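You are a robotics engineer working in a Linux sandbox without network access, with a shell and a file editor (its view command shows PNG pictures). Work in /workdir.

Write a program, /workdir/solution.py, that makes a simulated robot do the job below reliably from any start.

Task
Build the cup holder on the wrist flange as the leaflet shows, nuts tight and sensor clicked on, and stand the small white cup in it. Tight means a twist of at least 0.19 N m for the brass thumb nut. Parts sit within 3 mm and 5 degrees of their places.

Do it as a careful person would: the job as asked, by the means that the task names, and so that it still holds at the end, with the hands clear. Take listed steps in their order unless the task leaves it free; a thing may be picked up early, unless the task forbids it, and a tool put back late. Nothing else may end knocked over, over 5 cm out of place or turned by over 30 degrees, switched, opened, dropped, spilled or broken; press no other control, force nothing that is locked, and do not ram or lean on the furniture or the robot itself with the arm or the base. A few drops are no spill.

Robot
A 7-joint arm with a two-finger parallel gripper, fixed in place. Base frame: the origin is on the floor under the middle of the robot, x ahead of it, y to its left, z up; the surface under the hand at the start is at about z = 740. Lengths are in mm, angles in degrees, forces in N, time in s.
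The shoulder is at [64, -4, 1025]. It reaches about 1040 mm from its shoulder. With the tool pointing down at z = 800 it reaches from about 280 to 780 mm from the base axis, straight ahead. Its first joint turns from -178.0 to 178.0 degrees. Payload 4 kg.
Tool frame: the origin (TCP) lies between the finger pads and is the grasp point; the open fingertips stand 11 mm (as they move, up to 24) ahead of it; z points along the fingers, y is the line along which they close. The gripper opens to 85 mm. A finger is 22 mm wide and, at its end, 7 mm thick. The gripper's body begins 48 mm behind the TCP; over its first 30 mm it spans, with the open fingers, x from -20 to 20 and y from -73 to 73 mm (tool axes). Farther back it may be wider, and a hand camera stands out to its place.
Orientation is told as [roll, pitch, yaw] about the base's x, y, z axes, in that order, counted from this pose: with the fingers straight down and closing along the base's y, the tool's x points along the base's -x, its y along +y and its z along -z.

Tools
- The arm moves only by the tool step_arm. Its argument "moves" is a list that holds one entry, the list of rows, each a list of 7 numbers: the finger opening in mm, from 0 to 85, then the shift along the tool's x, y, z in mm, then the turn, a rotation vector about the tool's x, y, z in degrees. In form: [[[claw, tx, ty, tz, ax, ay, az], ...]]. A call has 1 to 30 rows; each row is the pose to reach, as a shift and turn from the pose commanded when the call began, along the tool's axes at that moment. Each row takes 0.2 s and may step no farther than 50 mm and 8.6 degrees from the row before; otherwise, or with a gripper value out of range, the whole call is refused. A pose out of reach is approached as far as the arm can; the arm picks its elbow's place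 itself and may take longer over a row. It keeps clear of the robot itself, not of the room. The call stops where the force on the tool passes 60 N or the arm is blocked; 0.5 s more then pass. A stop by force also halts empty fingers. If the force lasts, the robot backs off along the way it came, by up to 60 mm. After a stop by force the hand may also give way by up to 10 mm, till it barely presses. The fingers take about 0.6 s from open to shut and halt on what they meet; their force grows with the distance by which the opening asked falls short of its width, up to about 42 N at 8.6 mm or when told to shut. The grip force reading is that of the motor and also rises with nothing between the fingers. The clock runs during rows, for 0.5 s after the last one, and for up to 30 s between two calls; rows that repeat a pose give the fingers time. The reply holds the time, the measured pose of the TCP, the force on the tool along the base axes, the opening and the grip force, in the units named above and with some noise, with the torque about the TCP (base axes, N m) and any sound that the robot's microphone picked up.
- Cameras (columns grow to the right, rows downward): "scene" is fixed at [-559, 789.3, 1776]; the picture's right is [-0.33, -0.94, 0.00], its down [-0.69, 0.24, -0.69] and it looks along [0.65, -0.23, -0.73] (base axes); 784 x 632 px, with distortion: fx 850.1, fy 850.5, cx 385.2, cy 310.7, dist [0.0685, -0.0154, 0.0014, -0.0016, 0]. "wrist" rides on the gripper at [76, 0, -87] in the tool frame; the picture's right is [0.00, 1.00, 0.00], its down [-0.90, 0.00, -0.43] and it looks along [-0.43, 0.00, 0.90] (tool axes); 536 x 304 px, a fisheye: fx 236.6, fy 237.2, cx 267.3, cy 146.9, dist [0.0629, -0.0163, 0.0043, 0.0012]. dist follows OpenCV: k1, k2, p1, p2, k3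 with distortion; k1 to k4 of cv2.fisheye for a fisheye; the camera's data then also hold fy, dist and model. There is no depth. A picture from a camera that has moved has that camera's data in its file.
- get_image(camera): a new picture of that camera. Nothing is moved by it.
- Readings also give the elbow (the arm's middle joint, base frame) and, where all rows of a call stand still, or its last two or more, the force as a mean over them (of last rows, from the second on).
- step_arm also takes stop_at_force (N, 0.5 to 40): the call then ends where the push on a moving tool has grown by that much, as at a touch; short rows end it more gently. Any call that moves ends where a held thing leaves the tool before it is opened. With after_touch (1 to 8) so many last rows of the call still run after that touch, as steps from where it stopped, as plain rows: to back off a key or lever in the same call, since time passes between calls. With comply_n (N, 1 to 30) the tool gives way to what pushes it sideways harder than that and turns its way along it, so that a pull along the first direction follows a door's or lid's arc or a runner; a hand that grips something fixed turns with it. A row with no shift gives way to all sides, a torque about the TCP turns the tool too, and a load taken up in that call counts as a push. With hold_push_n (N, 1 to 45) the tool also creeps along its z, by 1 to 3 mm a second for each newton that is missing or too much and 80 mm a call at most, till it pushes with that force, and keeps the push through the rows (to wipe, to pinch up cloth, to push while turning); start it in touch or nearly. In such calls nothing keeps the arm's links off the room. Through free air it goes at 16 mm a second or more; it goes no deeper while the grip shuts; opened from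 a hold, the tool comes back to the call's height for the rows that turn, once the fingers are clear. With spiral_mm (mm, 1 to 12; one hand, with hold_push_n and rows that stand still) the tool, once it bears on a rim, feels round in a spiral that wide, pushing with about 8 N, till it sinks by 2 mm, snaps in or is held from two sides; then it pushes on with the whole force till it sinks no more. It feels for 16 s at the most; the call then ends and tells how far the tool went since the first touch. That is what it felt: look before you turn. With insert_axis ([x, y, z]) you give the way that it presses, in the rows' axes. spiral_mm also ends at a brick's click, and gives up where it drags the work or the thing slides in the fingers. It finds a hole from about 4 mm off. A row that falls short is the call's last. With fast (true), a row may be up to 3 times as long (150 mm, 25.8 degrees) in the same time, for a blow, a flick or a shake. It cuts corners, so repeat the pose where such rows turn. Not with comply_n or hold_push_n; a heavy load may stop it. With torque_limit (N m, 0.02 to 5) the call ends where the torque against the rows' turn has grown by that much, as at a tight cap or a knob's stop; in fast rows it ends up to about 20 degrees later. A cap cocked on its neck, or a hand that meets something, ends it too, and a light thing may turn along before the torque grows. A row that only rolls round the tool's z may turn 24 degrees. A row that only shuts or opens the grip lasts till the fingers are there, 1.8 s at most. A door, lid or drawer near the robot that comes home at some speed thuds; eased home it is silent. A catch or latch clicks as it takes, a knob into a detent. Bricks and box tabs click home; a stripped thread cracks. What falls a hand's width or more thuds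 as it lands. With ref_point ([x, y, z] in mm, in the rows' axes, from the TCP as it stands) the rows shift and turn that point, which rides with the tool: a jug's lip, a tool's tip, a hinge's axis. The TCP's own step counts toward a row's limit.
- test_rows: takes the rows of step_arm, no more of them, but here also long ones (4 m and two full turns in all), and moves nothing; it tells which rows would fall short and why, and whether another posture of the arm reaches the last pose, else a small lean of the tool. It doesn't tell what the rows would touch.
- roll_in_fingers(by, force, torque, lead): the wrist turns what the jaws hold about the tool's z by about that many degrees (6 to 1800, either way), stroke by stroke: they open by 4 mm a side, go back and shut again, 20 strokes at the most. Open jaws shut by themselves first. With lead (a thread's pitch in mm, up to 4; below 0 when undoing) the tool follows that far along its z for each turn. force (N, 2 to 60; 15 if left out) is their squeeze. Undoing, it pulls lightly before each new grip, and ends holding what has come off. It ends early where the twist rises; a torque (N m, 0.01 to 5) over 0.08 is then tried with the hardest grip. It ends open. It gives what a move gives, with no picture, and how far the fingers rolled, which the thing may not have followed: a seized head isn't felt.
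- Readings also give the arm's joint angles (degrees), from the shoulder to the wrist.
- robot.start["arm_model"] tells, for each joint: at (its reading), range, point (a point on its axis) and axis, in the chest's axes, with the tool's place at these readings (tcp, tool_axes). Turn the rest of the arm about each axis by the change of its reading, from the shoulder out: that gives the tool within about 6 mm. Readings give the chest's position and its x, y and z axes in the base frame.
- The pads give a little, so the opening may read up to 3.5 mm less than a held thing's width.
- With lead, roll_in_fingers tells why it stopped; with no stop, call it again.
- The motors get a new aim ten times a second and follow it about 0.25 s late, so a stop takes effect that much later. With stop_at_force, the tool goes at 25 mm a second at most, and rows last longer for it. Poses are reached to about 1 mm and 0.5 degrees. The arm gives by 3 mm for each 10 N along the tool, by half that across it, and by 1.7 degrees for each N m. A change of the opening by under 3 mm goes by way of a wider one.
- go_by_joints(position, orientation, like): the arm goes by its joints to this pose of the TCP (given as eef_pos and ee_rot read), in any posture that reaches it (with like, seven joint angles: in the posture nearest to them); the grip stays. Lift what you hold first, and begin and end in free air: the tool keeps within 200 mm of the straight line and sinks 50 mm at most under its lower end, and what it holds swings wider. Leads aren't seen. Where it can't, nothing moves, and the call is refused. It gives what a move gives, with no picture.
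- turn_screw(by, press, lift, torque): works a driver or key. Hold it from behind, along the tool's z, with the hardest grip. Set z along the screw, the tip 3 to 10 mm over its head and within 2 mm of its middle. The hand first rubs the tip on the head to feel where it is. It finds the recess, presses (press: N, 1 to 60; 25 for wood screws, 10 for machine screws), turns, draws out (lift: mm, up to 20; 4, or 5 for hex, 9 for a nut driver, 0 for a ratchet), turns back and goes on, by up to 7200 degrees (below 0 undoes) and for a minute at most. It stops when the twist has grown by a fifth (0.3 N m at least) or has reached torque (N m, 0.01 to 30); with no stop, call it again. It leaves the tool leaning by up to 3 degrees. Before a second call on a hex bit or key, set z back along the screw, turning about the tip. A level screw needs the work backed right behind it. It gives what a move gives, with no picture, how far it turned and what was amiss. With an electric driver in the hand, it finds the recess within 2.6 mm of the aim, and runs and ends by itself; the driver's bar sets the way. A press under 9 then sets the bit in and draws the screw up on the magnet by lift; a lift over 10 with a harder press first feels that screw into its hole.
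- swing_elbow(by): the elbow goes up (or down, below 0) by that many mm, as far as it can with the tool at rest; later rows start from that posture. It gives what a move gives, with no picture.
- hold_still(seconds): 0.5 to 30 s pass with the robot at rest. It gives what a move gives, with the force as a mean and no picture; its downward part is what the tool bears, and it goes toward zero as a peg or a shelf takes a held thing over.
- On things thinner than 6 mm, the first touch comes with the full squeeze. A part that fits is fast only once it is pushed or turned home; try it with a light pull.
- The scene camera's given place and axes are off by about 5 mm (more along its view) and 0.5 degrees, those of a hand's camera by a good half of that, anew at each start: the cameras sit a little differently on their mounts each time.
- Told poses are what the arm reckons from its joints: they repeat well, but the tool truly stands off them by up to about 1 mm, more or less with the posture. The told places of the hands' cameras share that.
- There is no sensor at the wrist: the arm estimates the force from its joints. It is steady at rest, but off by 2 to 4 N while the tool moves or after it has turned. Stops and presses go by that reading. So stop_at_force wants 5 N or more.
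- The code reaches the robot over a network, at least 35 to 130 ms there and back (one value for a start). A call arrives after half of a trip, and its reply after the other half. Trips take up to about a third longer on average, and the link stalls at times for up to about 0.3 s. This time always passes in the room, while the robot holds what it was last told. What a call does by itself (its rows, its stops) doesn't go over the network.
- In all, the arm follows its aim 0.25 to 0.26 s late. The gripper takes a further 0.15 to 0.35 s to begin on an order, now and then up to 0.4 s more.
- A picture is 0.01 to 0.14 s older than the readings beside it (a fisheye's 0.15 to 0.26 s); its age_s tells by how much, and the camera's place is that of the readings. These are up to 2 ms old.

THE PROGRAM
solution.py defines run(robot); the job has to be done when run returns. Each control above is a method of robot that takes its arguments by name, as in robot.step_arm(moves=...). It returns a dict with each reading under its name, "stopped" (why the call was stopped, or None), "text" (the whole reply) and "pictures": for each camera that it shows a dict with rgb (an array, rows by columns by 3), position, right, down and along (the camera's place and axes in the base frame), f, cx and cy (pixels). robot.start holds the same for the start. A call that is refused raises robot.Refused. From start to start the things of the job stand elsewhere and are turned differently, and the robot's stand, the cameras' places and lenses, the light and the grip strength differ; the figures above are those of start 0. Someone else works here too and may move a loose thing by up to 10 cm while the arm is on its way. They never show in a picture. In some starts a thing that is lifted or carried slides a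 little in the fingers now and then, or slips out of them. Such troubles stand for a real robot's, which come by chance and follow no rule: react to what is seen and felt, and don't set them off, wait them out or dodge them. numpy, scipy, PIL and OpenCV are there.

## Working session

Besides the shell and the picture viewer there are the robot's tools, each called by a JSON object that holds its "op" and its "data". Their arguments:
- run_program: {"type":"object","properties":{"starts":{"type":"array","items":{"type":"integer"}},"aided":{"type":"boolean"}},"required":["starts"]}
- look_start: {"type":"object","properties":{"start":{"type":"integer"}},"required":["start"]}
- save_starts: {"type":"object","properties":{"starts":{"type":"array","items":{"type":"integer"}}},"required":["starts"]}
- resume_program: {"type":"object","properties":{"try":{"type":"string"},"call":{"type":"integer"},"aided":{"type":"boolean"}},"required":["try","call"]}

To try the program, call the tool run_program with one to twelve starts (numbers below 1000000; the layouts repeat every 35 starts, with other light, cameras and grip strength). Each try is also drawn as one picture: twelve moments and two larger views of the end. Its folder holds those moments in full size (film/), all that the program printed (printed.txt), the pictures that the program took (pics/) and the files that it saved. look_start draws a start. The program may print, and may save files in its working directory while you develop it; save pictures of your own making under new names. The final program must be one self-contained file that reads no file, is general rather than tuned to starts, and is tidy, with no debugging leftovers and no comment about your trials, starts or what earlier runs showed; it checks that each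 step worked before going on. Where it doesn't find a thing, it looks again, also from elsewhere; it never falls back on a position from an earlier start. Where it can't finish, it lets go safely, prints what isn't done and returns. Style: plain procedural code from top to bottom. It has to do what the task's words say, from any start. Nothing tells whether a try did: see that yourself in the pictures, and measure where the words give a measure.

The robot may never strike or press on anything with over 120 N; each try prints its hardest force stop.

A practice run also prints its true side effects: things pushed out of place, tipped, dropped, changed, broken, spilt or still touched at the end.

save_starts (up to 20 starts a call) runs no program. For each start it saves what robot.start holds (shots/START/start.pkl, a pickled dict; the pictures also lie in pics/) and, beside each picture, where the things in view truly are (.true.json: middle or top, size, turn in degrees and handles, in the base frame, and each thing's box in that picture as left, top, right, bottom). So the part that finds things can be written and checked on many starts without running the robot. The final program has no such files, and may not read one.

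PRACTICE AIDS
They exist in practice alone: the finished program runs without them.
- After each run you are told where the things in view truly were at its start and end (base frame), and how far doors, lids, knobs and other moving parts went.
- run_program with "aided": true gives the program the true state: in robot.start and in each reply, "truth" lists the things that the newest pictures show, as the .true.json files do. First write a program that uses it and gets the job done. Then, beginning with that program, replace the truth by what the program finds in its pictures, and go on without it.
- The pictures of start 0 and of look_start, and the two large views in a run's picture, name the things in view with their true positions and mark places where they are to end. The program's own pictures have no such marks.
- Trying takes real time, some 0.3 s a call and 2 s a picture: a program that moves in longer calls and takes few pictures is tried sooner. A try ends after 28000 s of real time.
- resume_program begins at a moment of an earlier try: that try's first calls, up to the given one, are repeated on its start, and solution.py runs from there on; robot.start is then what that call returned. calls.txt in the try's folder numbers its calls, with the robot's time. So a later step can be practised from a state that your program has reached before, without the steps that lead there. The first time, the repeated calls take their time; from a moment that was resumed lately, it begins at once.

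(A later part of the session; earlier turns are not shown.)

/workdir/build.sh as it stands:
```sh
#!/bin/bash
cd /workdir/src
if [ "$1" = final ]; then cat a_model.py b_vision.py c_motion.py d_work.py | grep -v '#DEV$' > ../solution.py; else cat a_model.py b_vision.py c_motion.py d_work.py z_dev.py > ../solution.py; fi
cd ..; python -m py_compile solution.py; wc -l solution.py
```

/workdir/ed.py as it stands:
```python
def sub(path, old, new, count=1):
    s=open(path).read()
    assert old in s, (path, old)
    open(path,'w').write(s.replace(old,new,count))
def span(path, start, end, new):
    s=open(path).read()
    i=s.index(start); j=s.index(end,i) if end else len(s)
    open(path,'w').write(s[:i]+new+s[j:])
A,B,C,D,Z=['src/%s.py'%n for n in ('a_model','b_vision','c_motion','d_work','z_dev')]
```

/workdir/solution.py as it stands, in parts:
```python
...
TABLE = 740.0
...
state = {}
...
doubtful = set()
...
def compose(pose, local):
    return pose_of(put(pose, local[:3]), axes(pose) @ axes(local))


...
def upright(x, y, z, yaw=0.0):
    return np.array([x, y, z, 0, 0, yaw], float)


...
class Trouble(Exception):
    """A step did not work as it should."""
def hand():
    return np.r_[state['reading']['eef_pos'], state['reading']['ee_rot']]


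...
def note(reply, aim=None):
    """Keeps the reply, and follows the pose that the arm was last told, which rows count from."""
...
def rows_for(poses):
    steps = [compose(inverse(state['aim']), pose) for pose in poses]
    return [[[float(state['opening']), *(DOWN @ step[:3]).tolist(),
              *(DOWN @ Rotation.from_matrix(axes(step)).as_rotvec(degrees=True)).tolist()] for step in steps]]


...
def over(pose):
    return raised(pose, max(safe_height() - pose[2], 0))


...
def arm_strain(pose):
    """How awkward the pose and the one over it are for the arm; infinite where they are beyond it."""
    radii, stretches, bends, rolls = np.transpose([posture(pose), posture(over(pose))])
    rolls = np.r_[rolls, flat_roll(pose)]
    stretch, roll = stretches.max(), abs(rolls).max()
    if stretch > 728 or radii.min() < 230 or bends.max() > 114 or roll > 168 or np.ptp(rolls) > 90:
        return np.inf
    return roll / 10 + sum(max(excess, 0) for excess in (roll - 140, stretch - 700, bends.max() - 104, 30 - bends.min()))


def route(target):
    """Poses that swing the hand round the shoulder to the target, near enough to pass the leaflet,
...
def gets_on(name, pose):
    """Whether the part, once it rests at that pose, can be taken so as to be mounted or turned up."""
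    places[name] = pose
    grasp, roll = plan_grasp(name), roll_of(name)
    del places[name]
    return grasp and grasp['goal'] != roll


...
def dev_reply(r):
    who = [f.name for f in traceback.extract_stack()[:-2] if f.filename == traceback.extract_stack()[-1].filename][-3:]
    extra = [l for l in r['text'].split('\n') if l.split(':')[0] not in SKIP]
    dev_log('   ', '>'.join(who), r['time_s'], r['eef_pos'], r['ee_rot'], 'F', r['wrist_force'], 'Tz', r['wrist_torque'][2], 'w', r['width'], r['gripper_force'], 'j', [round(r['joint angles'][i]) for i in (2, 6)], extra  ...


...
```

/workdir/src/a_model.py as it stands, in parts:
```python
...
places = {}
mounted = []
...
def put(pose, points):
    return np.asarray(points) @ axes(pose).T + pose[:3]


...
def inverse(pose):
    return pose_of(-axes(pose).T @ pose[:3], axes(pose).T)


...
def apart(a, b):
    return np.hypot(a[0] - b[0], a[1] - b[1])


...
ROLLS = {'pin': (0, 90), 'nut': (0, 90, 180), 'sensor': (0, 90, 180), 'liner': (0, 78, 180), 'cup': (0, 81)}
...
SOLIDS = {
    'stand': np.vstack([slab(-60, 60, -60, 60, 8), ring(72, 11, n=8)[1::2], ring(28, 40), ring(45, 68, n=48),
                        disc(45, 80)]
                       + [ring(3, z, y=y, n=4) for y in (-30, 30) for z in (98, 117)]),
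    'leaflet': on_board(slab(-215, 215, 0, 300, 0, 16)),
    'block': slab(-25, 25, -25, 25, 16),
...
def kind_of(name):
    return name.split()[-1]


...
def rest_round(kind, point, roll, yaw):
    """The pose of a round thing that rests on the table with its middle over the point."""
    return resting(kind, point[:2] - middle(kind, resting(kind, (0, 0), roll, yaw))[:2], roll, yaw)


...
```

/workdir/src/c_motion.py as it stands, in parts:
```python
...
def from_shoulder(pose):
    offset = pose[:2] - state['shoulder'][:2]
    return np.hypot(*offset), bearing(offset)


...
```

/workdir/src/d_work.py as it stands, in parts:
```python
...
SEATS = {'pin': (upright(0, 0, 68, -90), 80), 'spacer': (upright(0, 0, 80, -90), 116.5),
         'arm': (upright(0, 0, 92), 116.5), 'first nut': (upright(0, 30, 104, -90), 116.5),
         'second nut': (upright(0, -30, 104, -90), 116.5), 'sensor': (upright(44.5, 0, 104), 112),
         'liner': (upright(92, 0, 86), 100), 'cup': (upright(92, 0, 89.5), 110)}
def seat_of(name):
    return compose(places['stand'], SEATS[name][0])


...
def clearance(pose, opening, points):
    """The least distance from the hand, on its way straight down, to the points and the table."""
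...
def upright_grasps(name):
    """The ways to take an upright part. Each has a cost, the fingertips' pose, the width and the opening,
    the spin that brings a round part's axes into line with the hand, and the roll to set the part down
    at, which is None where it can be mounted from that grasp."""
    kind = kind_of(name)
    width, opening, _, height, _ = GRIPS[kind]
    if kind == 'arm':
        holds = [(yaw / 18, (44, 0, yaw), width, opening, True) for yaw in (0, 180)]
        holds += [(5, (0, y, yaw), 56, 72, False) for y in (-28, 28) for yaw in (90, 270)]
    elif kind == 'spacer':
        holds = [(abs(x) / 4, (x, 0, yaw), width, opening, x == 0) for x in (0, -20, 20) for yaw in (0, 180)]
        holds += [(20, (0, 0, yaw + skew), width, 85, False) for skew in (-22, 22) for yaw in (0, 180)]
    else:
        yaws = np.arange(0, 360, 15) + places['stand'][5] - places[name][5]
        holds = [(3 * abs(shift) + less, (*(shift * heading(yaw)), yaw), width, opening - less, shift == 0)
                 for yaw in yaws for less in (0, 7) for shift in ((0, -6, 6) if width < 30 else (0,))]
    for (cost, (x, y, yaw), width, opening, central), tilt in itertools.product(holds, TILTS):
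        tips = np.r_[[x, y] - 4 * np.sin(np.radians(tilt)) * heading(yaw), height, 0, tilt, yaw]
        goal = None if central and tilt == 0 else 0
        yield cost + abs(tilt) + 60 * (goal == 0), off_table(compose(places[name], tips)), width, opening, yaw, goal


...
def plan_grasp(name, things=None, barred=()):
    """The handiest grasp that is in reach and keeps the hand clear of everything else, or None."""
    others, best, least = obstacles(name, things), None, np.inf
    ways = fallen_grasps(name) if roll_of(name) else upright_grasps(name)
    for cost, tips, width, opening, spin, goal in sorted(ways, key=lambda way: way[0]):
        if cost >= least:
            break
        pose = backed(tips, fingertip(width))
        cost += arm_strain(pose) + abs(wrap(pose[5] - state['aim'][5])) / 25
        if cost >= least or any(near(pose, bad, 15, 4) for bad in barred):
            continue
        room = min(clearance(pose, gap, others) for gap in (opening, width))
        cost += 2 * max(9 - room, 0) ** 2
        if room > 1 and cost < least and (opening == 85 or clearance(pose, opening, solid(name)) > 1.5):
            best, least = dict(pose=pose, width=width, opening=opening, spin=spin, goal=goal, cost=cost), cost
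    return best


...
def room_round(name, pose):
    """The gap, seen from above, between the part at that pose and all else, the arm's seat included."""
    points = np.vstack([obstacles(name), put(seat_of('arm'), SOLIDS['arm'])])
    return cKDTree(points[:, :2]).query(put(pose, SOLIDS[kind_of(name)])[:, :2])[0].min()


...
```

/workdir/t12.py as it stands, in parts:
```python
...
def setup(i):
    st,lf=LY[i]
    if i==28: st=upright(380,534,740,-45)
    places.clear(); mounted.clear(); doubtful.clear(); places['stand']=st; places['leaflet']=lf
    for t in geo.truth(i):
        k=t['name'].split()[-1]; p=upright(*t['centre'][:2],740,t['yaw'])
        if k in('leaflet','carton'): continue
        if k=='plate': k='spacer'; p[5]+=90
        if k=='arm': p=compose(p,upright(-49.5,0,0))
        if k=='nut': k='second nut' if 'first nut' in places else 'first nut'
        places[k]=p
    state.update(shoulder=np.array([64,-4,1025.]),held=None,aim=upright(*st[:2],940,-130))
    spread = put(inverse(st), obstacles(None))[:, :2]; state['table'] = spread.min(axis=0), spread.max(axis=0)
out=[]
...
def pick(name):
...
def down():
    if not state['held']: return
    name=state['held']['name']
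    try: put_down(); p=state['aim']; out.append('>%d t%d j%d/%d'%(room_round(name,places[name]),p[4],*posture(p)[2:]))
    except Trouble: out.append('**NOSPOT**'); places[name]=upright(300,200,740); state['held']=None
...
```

```bash
cd /workdir && python - <<'E'
from ed import *
sub(D,"holds = [(yaw / 18, (44, 0, yaw), width, opening, True) for yaw in (0, 180)]","holds = [(yaw / 18, (x, 0, yaw), width, opening, x == 44) for x in (44, 40, 49) for yaw in (0, 180)]")
sub(D,"""        room = min(clearance(pose, gap, others) for gap in (opening, width))
""","""        room = clearance(pose, opening, others)
        room = min(room, clearance(pose, width, others)) if room > 1 else room
""")
E
./build.sh; cat > t31.py <<'E'
from t12 import *
rng=np.random.default_rng(int(sys.argv[1]))
for it in range(28):
    i=rng.choice([k for k in range(35) if k not in (6,10,34)]); setup(i); out.clear(); t0=time.time()
    name=rng.choice(['pin','first nut','sensor','liner','cup']); kind=kind_of(name)
    for o in SEATS:
        if o==name: break
        places[o]=seat_of(o); mounted.append(o)
    roll=rng.choice(ROLLS[kind][1:]); src=places[name].copy()
    while 1:
        u=rng.random(); pt=src[:2]*u+places['stand'][:2]*(1-u)+rng.normal(0,40,2)
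        p=rest_round(kind,pt,roll,rng.random()*360)
        loc=put(inverse(places['stand']),put(p,SOLIDS[kind]))
        if room_round(name,p)>2 and loc[:,1].max()<170: break
    places[name]=p
    for k in range(6):
        r=pick(name)
        if r or r is None: break
        down()
    print(i,'n%d'%k,'d%.0f s%.0f'%(from_shoulder(p)[0],apart(p,places['stand'])),' '.join(out),'%.0fs'%(time.time()-t0),flush=True)
E
(timeout 550 python t31.py 1 > /tmp/a1.txt &  timeout 550 python t31.py 2 > /tmp/a2.txt; wait); cat /tmp/a1.txt /tmp/a2.txt
```

```text
1337 solution.py
17 n2 d561 s94 sen r180>90 t-29 g1 j91/-34 >71 t60 j95/126 sen r90>0 t-29 g12 j65/56 >62 t60 j95/127 7s
32 n2 d555 s251 cup r81>81 t0 g13 j51/64 >75 t0 j72/-41 cup r81>0 t-20 g84 j85/-32 >104 t61 j96/126 2s
26 n1 d619 s228 cup r81>0 t-29 g55 j57/-64 >69 t51 j90/-123 1s
9 n3 d436 s119 lin r180>180 t5 g7 j21/13 >61 t4 j45/0 lin r180>78 t59 g16 j92/158 >63 t-42 j95/-25 lin r78>0 t-19 g28 j18/51 >61 t58 j82/148 5s
7 n2 d560 s151 sen r180>90 t-29 g12 j86/-37 >65 t60 j84/-148 sen r90>0 t-29 g28 j47/-35 >78 t60 j85/-148 3s
9 n2 d402 s202 lin r78>78 t0 g37 j27/16 >120 t0 j50/47 lin r78>0 t-20 g85 j18/-42 >111 t58 j82/150 2s
27 n2 d520 s99 sen r180>90 t-29 g11 j66/43 >60 t60 j87/-142 sen r90>0 t-29 g4 j52/-42 >69 t60 j88/-143 2s
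20 n2 d689 s113 pin r90>90 t5 g12 j68/76 >60 t4 j51/0 pin r90>0 t-29 g34 j90/0 >58 t60 j91/-137 2s
25 n2 d388 s132 pin r90>90 t10 g9 j11/-27 >64 t10 j51/-102 pin r90>0 t-29 g26 j45/-30 >75 t60 j84/-152 2s
27 n2 d623 s183 pin r90>90 t0 g76 j54/-13 >69 t0 j72/-43 pin r90>0 t-29 g28 j29/70 >66 t60 j96/127 2s
15 n1 d556 s190 cup r81>0 t-19 g58 j82/-35 >60 t61 j95/126 1s
3 n1 d574 s166 pin r90>0 t-29 g7 j79/46 >63 t59 j98/-123 1s
28 n2 d502 s160 lin r180>78 t59 g16 j66/158 >79 t-42 j105/30 lin r78>0 t-19 g70 j22/-75 >74 t58 j86/141 2s
22 n2 d470 s157 nut r90>90 t0 g11 j34/21 >61 t0 j57/91 nut r90>0 t-29 g48 j51/-41 >74 t60 j87/143 2s
14 n2 d696 s147 lin r78>78 t5 g29 j58/2 >68 t5 j70/96 lin r78>0 t50 g50 j81/134 >69 t-27 j77/-67 2s
14 n2 d395 s184 pin r90>90 t-5 g23 j30/-47 >64 t-4 j58/37 pin r90>0 t-29 g24 j68/21 >79 t60 j85/-149 2s
14 n1 d370 s224 pin r90>0 t-29 g36 j69/13 >80 t60 j86/-148 1s
28 n2 d523 s166 lin r180>78 t59 g16 j66/156 >67 t-42 j106/31 lin r78>0 t-19 g70 j23/-78 >72 t57 j86/-140 2s
1 n2 d400 s243 lin r180>78 t59 g16 j90/158 >104 t-42 j95/-25 lin r78>0 t-20 g85 j18/53 >90 t57 j83/148 2s
14 n1 d394 s193 cup r81>0 t-29 g61 j45/-33 >112 t51 j77/-146 1s
4 n2 d578 s129 nut r90>90 t10 g2 j31/21 >65 t10 j72/99 nut r90>0 t-29 g24 j65/-55 >69 t60 j96/126 2s
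12 n2 d479 s91 pin r90>90 t0 g12 j37/-29 >58 t0 j55/-2 pin r90>0 t-30 g36 j50/38 >63 t59 j87/-145 2s
21 n2 d504 s207 sen r180>90 t-30 g8 j89/-16 >55 t59 j90/135 sen r90>0 t59 g7 j84/-144 >65 t-29 j71/58 2s
32 n2 d543 s87 sen r180>90 t-29 g1 j31/56 >69 t60 j87/-141 sen r90>0 t-29 g24 j53/-43 >75 t60 j88/-142 6s
21 n1 d409 s263 cup r81>0 t-20 g84 j22/-48 >155 t61 j85/-148 1s
4 n2 d551 s135 pin r90>90 t20 g3 j21/74 >60 t20 j61/-115 pin r90>0 t-30 g11 j83/0 >66 t59 j87/-144 2s
22 n2 d690 s121 sen r180>90 t-30 g7 j68/-74 >125 t59 j94/-126 sen r90>0 t-29 g23 j65/-55 >107 t60 j96/-126 2s
27 n0 d642 s95 **pin NONE d642** 0s
28 n1 d590 s121 nut r90>0 t-29 g8 j55/60 >57 t60 j95/-127 1s
11 n2 d388 s195 cup r81>81 t0 g13 j33/-2 >65 t0 j56/-40 cup r81>0 t-29 g33 j74/-22 >76 t51 j80/139 2s
7 n1 d574 s113 pin r90>0 t-29 g26 j34/61 >59 t60 j87/-145 1s
5 n2 d626 s441 cup r81>81 t0 g123 j63/-60 >230 t0 j74/41 cup r81>0 t-20 g84 j90/33 >254 t61 j96/-125 2s
12 n2 d675 s116 sen r90>90 t-5 g10 j73/-42 >70 t-5 j75/-42 sen r90>0 t-29 g36 j29/65 >69 t60 j94/-130 2s
27 n2 d442 s156 sen r90>90 t5 g15 j25/29 >70 t5 j56/95 sen r90>0 t-29 g52 j50/39 >69 t60 j88/-143 2s
7 n2 d432 s210 lin r180>78 t59 g16 j82/156 >94 t-42 j97/-26 lin r78>0 t-20 g85 j19/59 >82 t57 j83/-147 2s
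3 n3 d473 s99 lin r180>180 t-5 g7 j29/122 >62 t-5 j59/0 lin r180>78 t59 g16 j91/-159 >73 t-42 j94/24 lin r78>0 t-20 g85 j18/-48 >73 t57 j82/150 6s
19 n2 d473 s93 lin r78>78 t5 g12 j27/12 >60 t5 j48/-53 lin r78>0 t-20 g58 j19/57 >71 t57 j82/-149 2s
16 n1 d534 s223 cup r81>0 t-20 g84 j86/-21 >108 t61 j94/129 1s
2 n1 d394 s182 lin r78>0 t-29 g63 j60/28 >87 t48 j75/-143 1s
14 n1 d458 s162 pin r90>0 t-29 g28 j65/34 >65 t60 j87/-144 1s
32 n1 d526 s308 lin r78>0 t-29 g26 j57/50 >126 t48 j82/131 1s
19 n1 d477 s245 lin r78>0 t-29 g18 j86/15 >87 t48 j80/134 1s
24 n3 d517 s176 nut r180>180 t0 g15 j41/-66 >78 t0 j70/0 nut r180>90 t59 g12 j78/-140 >61 t-29 j78/65 nut r90>0 t-29 g7 j64/-55 >78 t60 j95/-126 4s
26 n2 d608 s132 nut r90>90 t0 g14 j53/38 >64 t0 j54/91 nut r90>0 t-29 g24 j48/-36 >72 t60 j86/146 3s
9 n1 d662 s302 pin r90>0 t-29 g13 j49/-75 >71 t60 j89/-139 1s
13 n1 d513 s271 sen r90>0 t-29 g52 j31/-49 >60 t60 j91/136 1s
12 n3 d500 s121 nut r180>180 t5 g11 j30/14 >62 t5 j49/0 nut r180>90 t59 g15 j85/152 >88 t-29 j66/-53 nut r90>0 t-29 g9 j49/38 >84 t60 j86/146 4s
21 n2 d690 s145 nut r90>90 t0 g15 j71/-91 >63 t0 j65/44 nut r90>0 t-29 g36 j89/30 >63 t60 j92/-134 2s
12 n2 d427 s147 pin r90>90 t0 g7 j31/-21 >67 t0 j53/0 pin r90>0 t-29 g9 j77/0 >62 t60 j87/-145 2s
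17 n0 d592 s173 **cup NONE d592** 0s
0 n2 d594 s153 nut r90>90 t0 g41 j51/-8 >61 t0 j73/-90 nut r90>0 t-29 g28 j67/57 >71 t60 j98/-122 2s
14 n2 d496 s97 sen r90>90 t40 g7 j50/-142 >78 t40 j73/-134 sen r90>0 t-29 g12 j82/0 >87 t60 j86/-146 2s
9 n0 d601 s88 **cup NONE d601** 0s
4 n2 d632 s158 nut r90>90 t-5 g10 j62/-62 >71 t-5 j77/-42 nut r90>0 t-29 g11 j29/67 >69 t60 j96/126 2s
13 n0 d446 s147 **cup NONE d446** 0s
16 n1 d406 s190 sen r90>0 t-29 g6 j62/-26 >60 t60 j96/125 1s
```

```bash
cd /workdir && python - <<'E'
from ed import *
sub(C,"    return roll / 10 + sum(max(excess, 0) for excess in (roll - 140, stretch - 700, bends.max() - 104, 30 - bends.min()))","    excesses = np.array([roll - 140, stretch - 700, bends.max() - 104, 2 * (32 - bends.min())])\n    return roll / 10 + excesses.clip(0).sum()")
sub(D,"    return grasp and grasp['goal'] != roll\n","    return grasp and grasp['goal'] != roll and grasp['cost'] < 50\n")
sub(Z,"[round(r['joint angles'][i]) for i in (2, 6)]","[round(r['joint angles'][i]) for i in (2, 4, 5, 6)]")
E
cat > src/x_drop.py <<'E'


_insert, DROPPED = insert, set()


def insert(name):
    if name not in DROPPED and name in DROPS:
        DROPPED.add(name)
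        rng = np.random.default_rng(int(places['stand'][0] * 1000) + len(DROPPED))
        path = route(over(compose(seat_of(name), inverse(state['held']['pose']))))[:20]
        k = int(len(path) * rng.uniform(0.0, 0.6))
        rows = rows_for(path[:k + 5])
        for row in rows[0][k:]:
            row[0] = min(85, state['held']['opening'] + 5)
        state['opening'] = rows[0][-1][0]
        state['held'] = None
        note(state['robot'].step_arm(moves=rows))
        places[name] = upright(*hand()[:2], TABLE)
        doubtful.add(name)
        raise Trouble('TEST DROP of the %s' % name)
    _insert(name)


DROPS = ('pin', 'first nut', 'sensor', 'liner', 'cup')
E
./build.sh; cat src/x_drop.py >> solution.py; python -m py_compile solution.py
```

```text
1338 solution.py
```

{"op": "run_program", "data": {"starts": [2,11,0], "aided": true}}

```text
start 2: the program ran to its end; ended at 2722 s after 1808 calls; force stops 0; side effects: none; picture: runs/020_start2/film.png
truly, at the start (base frame, mm): brass centring pin middle [360.0, 172.0, 760.0], turned -179.0 degrees; black spacer plate middle [377.0, 590.0, 746.0], turned 123.0 degrees; beige ring arm middle [187.0, 637.0, 750.0], turned -116.0 degrees; blue ring liner middle [220.0, 399.0, 752.0], turned -14.0 degrees; small white vanilla cup middle [452.0, 410.0, 781.0], turned 1.0 degrees; brass thumb nut middle [467.0, 294.0, 747.0], turned -36.0 degrees; brass thumb nut middle [613.0, 280.0, 747.0], turned 152.0 degrees; orange cup sensor middle [355.0, 285.0, 751.0], turned 15.0 degrees
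truly, at the end (base frame, mm): brass centring pin middle [382.0, 467.0, 828.0], turned 82.0 degrees; black spacer plate middle [382.0, 466.0, 826.0], turned 135.0 degrees; beige ring arm middle [416.0, 432.0, 842.0], turned -45.0 degrees; blue ring liner middle [447.0, 402.0, 838.0], turned 55.0 degrees; small white vanilla cup middle [447.0, 402.0, 870.0], turned 151.0 degrees; brass thumb nut middle [361.0, 445.0, 851.0], turned -70.0 degrees; brass thumb nut middle [403.0, 488.0, 851.0], turned -121.0 degrees; orange cup sensor middle [412.0, 436.0, 856.0], turned -158.0 degrees; leaflet middle [583.0, 656.0, 873.0], turned -51.0 degrees; steel pin block middle [156.0, 467.0, 748.0], turned -45.0 degrees
Trying again: TEST DROP of the pin
Trying again: TEST DROP of the first nut
Trying again: TEST DROP of the sensor
Trying again: the sensor could not be taken
Trying again: TEST DROP of the liner
Trying again: the liner does not go onto its seat
Trying again: TEST DROP of the cup
Trying again: the cup has shifted in the fingers
Trying again: the cup has shifted in the fingers
Trying again: the cup has shifted in the fingers
The cup holder is built and the cup stands in it.

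start 11: the program ran to its end; ended at 2396 s after 1882 calls; force stops 0; side effects: none; picture: runs/020_start11/film.png
truly, at the start (base frame, mm): brass centring pin middle [331.0, 574.0, 760.0], turned -134.0 degrees; black spacer plate middle [-47.0, 533.0, 746.0], turned 51.0 degrees; beige ring arm middle [35.0, 825.0, 750.0], turned 112.0 degrees; blue ring liner middle [179.0, 471.0, 752.0], turned 147.0 degrees; small white vanilla cup middle [313.0, 282.0, 781.0], turned 110.0 degrees; brass thumb nut middle [275.0, 384.0, 747.0], turned -3.0 degrees; brass thumb nut middle [78.0, 423.0, 747.0], turned 161.0 degrees; orange cup sensor middle [624.0, 336.0, 751.0], turned 59.0 degrees; steel pin block middle [50.0, 502.0, 748.0], turned -45.0 degrees
truly, at the end (base frame, mm): black spacer plate middle [-47.0, 533.0, 746.0], turned 51.0 degrees; beige ring arm middle [35.0, 825.0, 750.0], turned 112.0 degrees; blue ring liner middle [179.0, 471.0, 752.0], turned 147.0 degrees; small white vanilla cup middle [313.0, 282.0, 781.0], turned 110.0 degrees; brass thumb nut middle [275.0, 384.0, 747.0], turned -3.0 degrees; brass thumb nut middle [78.0, 423.0, 747.0], turned 161.0 degrees; orange cup sensor middle [624.0, 336.0, 751.0], turned 59.0 degrees; leaflet middle [489.0, 661.0, 873.0], turned -44.0 degrees; steel pin block middle [50.0, 502.0, 748.0], turned -45.0 degrees
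Trying again: TEST DROP of the pin
Trying again: the pin is not in sight
Trying again: the pin is not in sight
Trying again: the pin is not in sight
Trying again: the pin is not in sight
Trying again: the pin is not in sight
Trying again: the pin is not in sight
Trying again: the pin is not in sight
Trying again: the pin is not in sight
Trying again: the arm did not get through (stopped in row 13: the arm was blocked (arm near the robot's body); the commanded pose is now the measured one)
Trying again: the pin is not in sight
Trying again: the pin is not in sight
Trying again: the pin is not in sight
Trying again: the pin is not in sight
Trying again: the pin is not in sight
Trying again: the pin is not in sight
Stopped: the pin could not be mounted
Not done: pin, spacer, arm, first nut, second nut, sensor, liner, cup

start 0: the program ran to its end; ended at 1121 s after 870 calls; force stops 0; side effects: none; picture: runs/020_start0/film.png
truly, at the start (base frame, mm): brass centring pin middle [255.0, 834.0, 760.0], turned -40.0 degrees; black spacer plate middle [277.0, 401.0, 746.0], turned 169.0 degrees; beige ring arm middle [90.0, 648.0, 750.0], turned 76.0 degrees; blue ring liner middle [479.0, 391.0, 752.0], turned -124.0 degrees; small white vanilla cup middle [400.0, 280.0, 781.0], turned -135.0 degrees; brass thumb nut middle [318.0, 605.0, 747.0], turned -83.0 degrees; brass thumb nut middle [521.0, 320.0, 747.0], turned -49.0 degrees; orange cup sensor middle [476.0, 235.0, 751.0], turned -175.0 degrees; steel pin block middle [191.0, 502.0, 748.0], turned -45.0 degrees
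truly, at the end (base frame, mm): brass centring pin middle [383.0, 522.0, 840.0], turned -132.0 degrees; black spacer plate middle [277.0, 401.0, 746.0], turned 169.0 degrees; beige ring arm middle [90.0, 648.0, 750.0], turned 76.0 degrees; blue ring liner middle [380.0, 369.0, 752.0], turned -119.0 degrees; small white vanilla cup middle [400.0, 280.0, 781.0], turned -135.0 degrees; brass thumb nut middle [318.0, 605.0, 747.0], turned -83.0 degrees; brass thumb nut middle [521.0, 320.0, 747.0], turned -49.0 degrees; orange cup sensor middle [476.0, 235.0, 751.0], turned -175.0 degrees; steel pin block middle [191.0, 502.0, 748.0], turned -45.0 degrees; leaflet middle [531.0, 721.0, 873.0], turned -62.0 degrees
Trying again: TEST DROP of the pin
Trying again: the pin is not in sight
Trying again: the pin is not in sight
Trying again: the pin is not in sight
Trying again: the pin is not in sight
Trying again: the hand cannot get at the pin
Trying again: the hand cannot get at the pin
Trying again: the hand cannot get at the pin
Trying again: the hand cannot get at the pin
Trying again: the hand cannot get at the pin
Trying again: the hand cannot get at the pin
Trying again: the hand cannot get at the pin
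Trying again: the hand cannot get at the pin
Trying again: the hand cannot get at the pin
Trying again: the hand cannot get at the pin
Stopped: the pin could not be mounted
Not done: pin, spacer, arm, first nut, second nut, sensor, liner, cup
```

```bash
cd /workdir; for s in 11 0; do echo == $s; grep -v "^#       truth\|^# picture" runs/020_start$s/out.txt | awk '/^# held/{f=1} f' | head -42 | cut -c1-260; done
```

```text
== 11
# held {'pose': array([ -0.25,   0.  , -48.4 ,  -0.1 ,   0.2 ,   0.  ]), 'width': 12.0, 'opening': 30, 'spin': np.float64(239.83296077454838), 'goal': None, 'cost': np.float64(0.5316335014355132), 'name': 'pin'}
#     pick_up>move>follow 63.1 [331.2, 573.2, 944.0] [0.1, -0.2, -119.8] F [0.1, 1.8, -0.5] Tz -0.11 w 12.0 24.5 j [1, -1, 83, -4]   HELD pin [ -0.7  -0.6 -28. ] tilt 0
#     run>install>insert 64.9 [275.7, 501.4, 942.9] [-0.1, 0.0, -135.1] F [1.2, 2.3, -2.9] Tz -0.05 w 34.8 0.0 j [5, -4, 70, -19]   
# TROUBLE TEST DROP of the pin
#     views_round>travel>follow 69.5 [248.3, 512.7, 917.0] [-0.1, -0.1, -22.5] F [-1.2, 4.0, 1.4] Tz -0.11 w 34.8 0.1 j [-22, 15, 67, 76]   
#     examine>views_round>look 70.5 [248.2, 512.7, 916.9] [-0.1, -0.1, -22.6] F [-0.7, 3.0, 1.4] Tz -0.13 w 34.8 0.1 j [-22, 15, 67, 76]   
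#     views_round>travel>follow 73.8 [287.3, 529.2, 917.5] [-0.1, -0.1, -113.1] F [0.3, 0.5, 0.5] Tz 0.04 w 34.8 0.0 j [-1, 0, 70, 0]   
#     examine>views_round>look 74.9 [287.2, 529.1, 917.4] [-0.1, -0.1, -113.0] F [0.3, 0.4, -0.6] Tz 0.02 w 34.8 0.1 j [-1, 0, 70, 0]   
#     views_round>travel>follow 78.2 [302.8, 489.8, 917.4] [-0.1, 0.4, 157.1] F [0.3, 1.1, -0.3] Tz 0.03 w 34.8 0.0 j [22, -15, 67, -76]   
#     examine>views_round>look 79.3 [302.9, 489.9, 917.3] [-0.1, 0.4, 157.2] F [0.9, 0.3, 0.5] Tz 0.07 w 34.8 0.1 j [22, -15, 67, -75]   
#    likely pin [(np.float32(0.0), array([223.7, 449.4, 740. ,   0. ,   0. ,   0. ])), (np.float32(0.0), array([221.7, 447.4, 746. ,  90. ,   0. ,   0. ]))]
# examined pin None 0
# test would fall short: row 9 (row 9: joint 6, 7 at its end (1 is at the shoulder); short by 1.0 mm and 51.0 degrees; another posture of the arm reaches the last pose)
#     views_round>travel>follow 81.0 [302.7, 489.5, 1000.3] [-0.3, 0.0, 157.2] F [-0.1, 1.1, 0.3] Tz -0.03 w 34.8 0.0 j [23, -13, 79, -77]   
#     views_round>travel>go_elbow_up 90.1 [275.9, 501.2, 1000.0] [0.0, -0.1, -23.0] F [0.2, 3.5, 1.8] Tz -0.2 w 34.8 0.2 j [-2, 1, 79, 90]   
#     views_round>travel>follow 91.1 [275.7, 500.8, 1020.1] [0.0, -0.1, -23.0] F [-1.3, 4.1, -0.6] Tz -0.13 w 34.8 0.1 j [-2, 1, 82, 90]   
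#     seek>views_round>look 92.2 [275.8, 500.8, 1019.8] [0.0, -0.1, -23.0] F [-1.8, 4.8, -0.7] Tz -0.08 w 34.8 0.0 j [-2, 1, 82, 90]   
#     views_round>travel>follow 95.5 [275.8, 501.1, 1020.0] [-0.3, 0.0, -112.5] F [0.8, 0.9, -3.2] Tz -0.07 w 34.8 0.0 j [17, -10, 82, 8]   
#     seek>views_round>look 96.5 [275.9, 501.1, 1020.1] [-0.3, 0.0, -112.5] F [0.7, 1.8, -3.0] Tz -0.07 w 34.8 0.1 j [17, -10, 82, 8]   
#     views_round>travel>follow 99.8 [275.1, 501.5, 1019.5] [0.0, -0.1, 157.4] F [-0.1, -0.9, 0.1] Tz 0.03 w 34.8 0.0 j [39, -22, 85, -74]   
#     seek>views_round>look 100.9 [275.3, 501.5, 1019.6] [0.0, -0.1, 157.4] F [-0.2, -0.4, 0.5] Tz 0.03 w 34.8 0.1 j [39, -22, 85, -74]   
#    likely pin [(np.float32(0.18412684), array([ 89.7, 431.4, 740. ,   0. ,   0. ,   0. ])), (np.float32(1.0147474), array([ 53.7, 414.4, 746. ,  90. ,   0. , 110. ]))]
# test would fall short: row 9, 10 (row 9: joint 6, 7 at its end (1 is at the shoulder); short by 4.0 mm and 34.0 degrees; another posture of the arm reaches the last pose)
#     views_round>travel>follow 102.1 [275.4, 501.2, 1000.0] [0.0, -0.1, 157.4] F [-0.6, 1.4, -0.6] Tz 0.06 w 34.8 0.0 j [38, -22, 82, -73]   
#     views_round>travel>go_elbow_up 110.6 [23.7, 413.4, 999.8] [0.0, 0.0, 1.6] F [2.2, 4.1, 1.2] Tz -0.14 w 34.8 0.0 j [-21, 7, 68, 80]   
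#     views_round>travel>follow 112.0 [23.6, 413.1, 916.6] [-0.1, 0.0, 1.5] F [0.9, 4.4, 1.3] Tz -0.1 w 34.8 0.1 j [-21, 10, 54, 77]   
#     examine>views_round>look 113.1 [23.6, 413.2, 916.9] [0.0, 0.0, 1.5] F [0.5, 3.9, 0.6] Tz -0.12 w 34.8 0.1 j [-21, 10, 54, 77]   
#     views_round>travel>follow 116.4 [52.5, 444.0, 916.8] [-0.2, -0.1, -88.3] F [-1.8, 1.0, -0.6] Tz -0.18 w 34.8 0.1 j [1, -1, 56, 2]   
#     examine>views_round>look 117.5 [52.6, 444.0, 916.9] [-0.2, -0.1, -88.3] F [-2.3, 0.3, -0.4] Tz -0.15 w 34.8 0.0 j [1, -1, 56, 2]   
#     views_round>travel>follow 120.8 [83.6, 415.2, 917.2] [0.0, 0.0, -178.3] F [-0.8, -0.9, -2.4] Tz 0.1 w 34.8 0.0 j [12, -6, 54, -79]   
#     examine>views_round>look 121.8 [83.6, 415.1, 917.1] [0.0, 0.0, -178.2] F [-1.7, -1.2, -2.4] Tz 0.12 w 34.8 0.0 j [12, -6, 54, -79]   
#    likely pin [(np.float32(0.0), array([  1.7, 362.4, 740. ,   0. ,   0. ,   0. ])), (np.float32(0.88217205), array([ 92.7, 411.4, 746. ,  90. ,   0. , 230. ]))]
#    rest pin [  89.24  414.26  746.     90.      0.   -134.21] share 0.29 merit 0.29
#    rest pin [ 90.65 427.97 746.    90.     0.   -77.81] share 0.22 merit 0.22
#    rest pin [ 91.51 446.1  746.    90.     0.   -29.94] share 0.26 merit 0.26
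#    rest pin [ 77.59 449.77 746.    90.     0.    -2.97] share 0.23 merit 0.23
#    rest pin [ 60.3  441.81 746.    90.     0.    46.7 ] share 0.28 merit 0.28
#    rest pin [ 51.48 419.38 746.    90.     0.   102.42] share 0.22 merit 0.22
#    rest pin [ 71.4  411.65 746.    90.     0.   149.83] share 0.30 merit 0.30
#    rest pin [ 76.81 409.7  746.    90.     0.   179.71] share 0.21 merit 0.21
# examined pin [ 71.4  411.65 746.    90.     0.   149.83] 0.3
#    likely pin [(np.float32(0.022365067), array([105.7, 443.4, 740. ,   0. ,   0. ,   0. ])), (np.float32(0.88942534), array([ 98.7, 432.4, 746. ,  90. ,   0. , 290. ]))]
== 0
# held {'pose': array([ -0.02,   0.  , -34.9 ,   0.  ,   0.1 ,   0.  ]), 'width': 58.4, 'opening': 74, 'spin': np.float64(224.98407416434176), 'goal': None, 'cost': np.float64(0.14515687873354977), 'name': 'liner'}
#     pick_up>move>follow 67.3 [479.2, 391.1, 929.8] [0.0, -0.1, -135.1] F [1.9, 0.3, -0.9] Tz -0.08 w 58.4 41.8 j [-2, 1, 71, 1]   HELD liner [  0.2  -0.1 -22.8] tilt 0
# put down [379.65 368.4  740.     0.     0.   229.69] [ 379.67  368.42  774.9    -0.     -0.1  -130.31]
#     put_down>travel>follow 69.9 [379.7, 368.0, 929.9] [-0.1, 0.1, -130.4] F [2.1, 1.1, 0.9] Tz -0.02 w 58.4 41.4 j [-4, 2, 62, -1]   HELD liner [ -0.2   0.3 -22.9] tilt 0
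#     put_down>move>follow 71.5 [379.8, 368.3, 794.8] [-0.1, 0.0, -130.4] F [1.4, 1.1, 1.1] Tz 0.06 w 58.4 41.1 j [-2, 2, 42, -1]   HELD liner [  0.1   0.4 -22.8] tilt 0
#     put_down>feel>follow 74.8 [380.0, 368.8, 774.9] [-0.1, -0.1, -130.4] F [-1.5, 0.9, -0.3] Tz 0.0 w 58.4 40.7 j [-2, 2, 39, -1] ["stopped in row 12: the force on the tool changed by as much as was asked; the commanded pose now lies on the row's line, as fa
#     put_down>move>follow 75.6 [379.9, 368.8, 775.9] [-0.1, -0.1, -130.4] F [-0.4, 1.5, -0.5] Tz -0.05 w 58.4 41.8 j [-2, 2, 39, -1]   HELD liner [ -0.3  -0.  -22.9] tilt 0
#     put_down>let_go>grip 77.0 [380.0, 368.9, 776.0] [-0.1, -0.1, -130.4] F [-0.1, 2.0, -0.3] Tz -0.1 w 74.4 0.1 j [-2, 2, 39, -1]   
#     rise>move>follow 78.6 [379.1, 367.9, 916.6] [-0.1, 0.0, -130.4] F [-0.7, 0.1, -2.1] Tz 0.04 w 74.4 0.0 j [-3, 2, 60, -1]   
# grasp pin {'pose': array([ 250.74,  826.56,  785.21,    0.  ,   30.  , -105.02]), 'width': 12, 'opening': 30, 'spin': np.float64(254.98407416434176), 'goal': 0, 'cost': np.float64(106.49054690672331)}
#     pick_up>travel>follow 83.5 [249.6, 826.1, 916.0] [0.0, 29.7, -105.0] F [-1.0, 1.7, -1.9] Tz -0.19 w 30.4 0.0 j [-8, 10, 57, -5]   
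#     install>pick_up>look 84.6 [249.6, 825.9, 916.0] [-0.1, 29.8, -105.0] F [-1.1, 1.0, -2.3] Tz -0.24 w 30.4 0.2 j [-8, 10, 56, -5]   
#    likely pin [(np.float32(2.206701), array([255.4 , 834.46, 740.  ,   0.  ,   0.  ,   0.  ])), (np.float32(0.58782345), array([247.4 , 842.46, 746.  ,  90.  ,   0.  ,  40.  ]))]
# spot pin [254.82 833.84 740.     0.    -0.     0.  ] 0.65 moved 3.0
#     close_in>move>follow 86.6 [252.1, 824.4, 817.9] [0.0, 30.2, -105.0] F [-0.8, 0.3, -0.6] Tz -0.21 w 30.4 0.1 j [-7, 10, 43, -7]   
#     pick_up>close_in>look 87.7 [251.8, 824.0, 816.7] [0.0, 30.1, -105.0] F [-1.4, -0.5, -1.3] Tz -0.15 w 30.4 0.0 j [-7, 10, 43, -7]   
# low [255.08 833.43 740.     0.    -0.     0.  ] 0.55
#    rest pin [254.83 833.56 740.     0.    -0.     0.  ] share 0.60 merit 0.66
#     close_in>feel>follow 90.3 [252.0, 823.4, 784.5] [0.0, 30.1, -105.0] F [1.2, 1.4, 0.2] Tz 0.24 w 30.4 0.0 j [-7, 10, 39, -7]   
#     pick_up>close_in>grip 91.7 [251.6, 823.4, 784.6] [0.0, 30.1, -105.0] F [1.2, 0.7, -0.2] Tz 0.23 w 12.0 42.3 j [-7, 10, 39, -7]   
# held {'pose': array([ 13.15,   0.49, -43.93,   0.01, -30.1 ,  -0.02]), 'width': 12.0, 'opening': 30, 'spin': np.float64(254.98407416434176), 'goal': 0, 'cost': np.float64(103.26033277250357), 'name': 'pin'}
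#     pick_up>move>follow 94.0 [251.2, 823.3, 938.5] [-0.1, 30.0, -105.0] F [1.7, 3.3, -2.0] Tz 0.11 w 12.0 41.9 j [-8, 9, 59, -5]   HELD pin [  2.7  -0.  -26.7] tilt 1
# put down [243.4  573.03 740.     0.     0.   207.68] [ 233.75  568.51  784.6     0.     30.1  -152.3 ]
#     put_down>travel>follow 97.4 [234.2, 568.5, 939.2] [0.1, 30.1, -152.3] F [0.8, 1.8, -1.1] Tz -0.11 w 12.0 41.6 j [23, 18, 42, -67]   HELD pin [  2.4  -0.4 -26.6] tilt 1
#     put_down>move>follow 99.0 [233.6, 568.3, 803.8] [0.1, 30.2, -152.2] F [0.6, 0.7, 1.0] Tz 0.13 w 12.0 41.4 j [25, 18, 24, -75]   HELD pin [  2.2  -0.2 -27.4] tilt 1
#     put_down>feel>follow 102.2 [233.7, 568.8, 784.5] [0.1, 30.1, -152.2] F [-1.5, 1.0, -0.1] Tz -0.2 w 12.0 41.5 j [25, 18, 21, -76] ["stopped in row 12: the force on the tool changed by as much as was asked; the commanded pose now lies on the row's line, as
#     put_down>move>follow 103.0 [234.8, 568.6, 785.4] [0.1, 30.2, -152.2] F [-2.3, 1.3, -2.0] Tz -0.39 w 12.0 42.1 j [25, 18, 21, -75]   HELD pin [  2.3  -0.1 -26.9] tilt 1
#     put_down>let_go>grip 104.4 [234.1, 568.6, 785.1] [0.1, 30.1, -152.2] F [-2.5, 1.7, -1.1] Tz -0.44 w 30.4 0.1 j [25, 18, 21, -76]   
#     rise>move>follow 106.0 [234.6, 568.1, 916.3] [0.1, 30.1, -152.2] F [-0.9, 2.7, -2.2] Tz -0.45 w 30.4 0.1 j [23, 18, 38, -68]   
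#     views_round>travel>follow 111.6 [216.9, 581.4, 917.0] [-0.1, 0.1, -25.2] F [0.9, 0.0, -0.6] Tz -0.1 w 30.4 0.0 j [-25, 19, 75, 68]   
#     views_round>travel>follow 112.6 [215.8, 581.8, 917.3] [0.0, 0.1, -17.5] F [0.8, -0.9, -0.7] Tz -0.07 w 30.4 0.0 j [-27, 21, 75, 75]   
#     examine>views_round>look 113.7 [215.7, 581.8, 917.3] [-0.1, 0.1, -17.5] F [0.6, -1.0, -0.6] Tz -0.09 w 30.4 0.1 j [-27, 21, 75, 75]   
#     views_round>travel>follow 117.1 [253.4, 601.8, 916.7] [-0.1, -0.1, -107.4] F [0.8, -1.2, -0.4] Tz -0.08 w 30.4 0.0 j [-7, 6, 78, -2]   
#     examine>views_round>look 118.2 [253.3, 601.8, 916.9] [-0.1, -0.1, -107.3] F [0.7, -1.4, -0.7] Tz -0.07 w 30.4 0.0 j [-7, 6, 78, -2]   
#     views_round>travel>follow 121.6 [272.7, 563.9, 917.4] [-0.3, 0.0, 162.7] F [0.4, 0.4, -1.6] Tz -0.16 w 30.4 0.1 j [14, -10, 73, -80]   
#     examine>views_round>look 122.7 [272.8, 564.0, 917.3] [-0.3, 0.0, 162.7] F [-0.1, -0.2, -1.4] Tz -0.14 w 30.4 0.1 j [14, -10, 73, -80]   
#    likely pin [(np.float32(1.620097), array([244.55, 573.11, 740.  ,   0.  ,   0.  ,   0.  ])), (np.float32(0.8296971), array([292.55, 603.11, 746.  ,  90.  ,   0.  , 100.  ]))]
#    rest pin [244.41 574.15 740.     0.    -0.     0.  ] share 0.88 merit 0.94
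#    rest pin [292.11 602.53 746.    90.     0.    94.25] share 0.22 merit 0.22
#    rest pin [301.12 585.03 746.    90.     0.   143.69] share 0.32 merit 0.32
#    rest pin [ 320.05  590.86  746.     90.      0.   -164.36] share 0.29 merit 0.29
#    rest pin [ 327.88  594.37  746.     90.      0.   -128.71] share 0.22 merit 0.22
```

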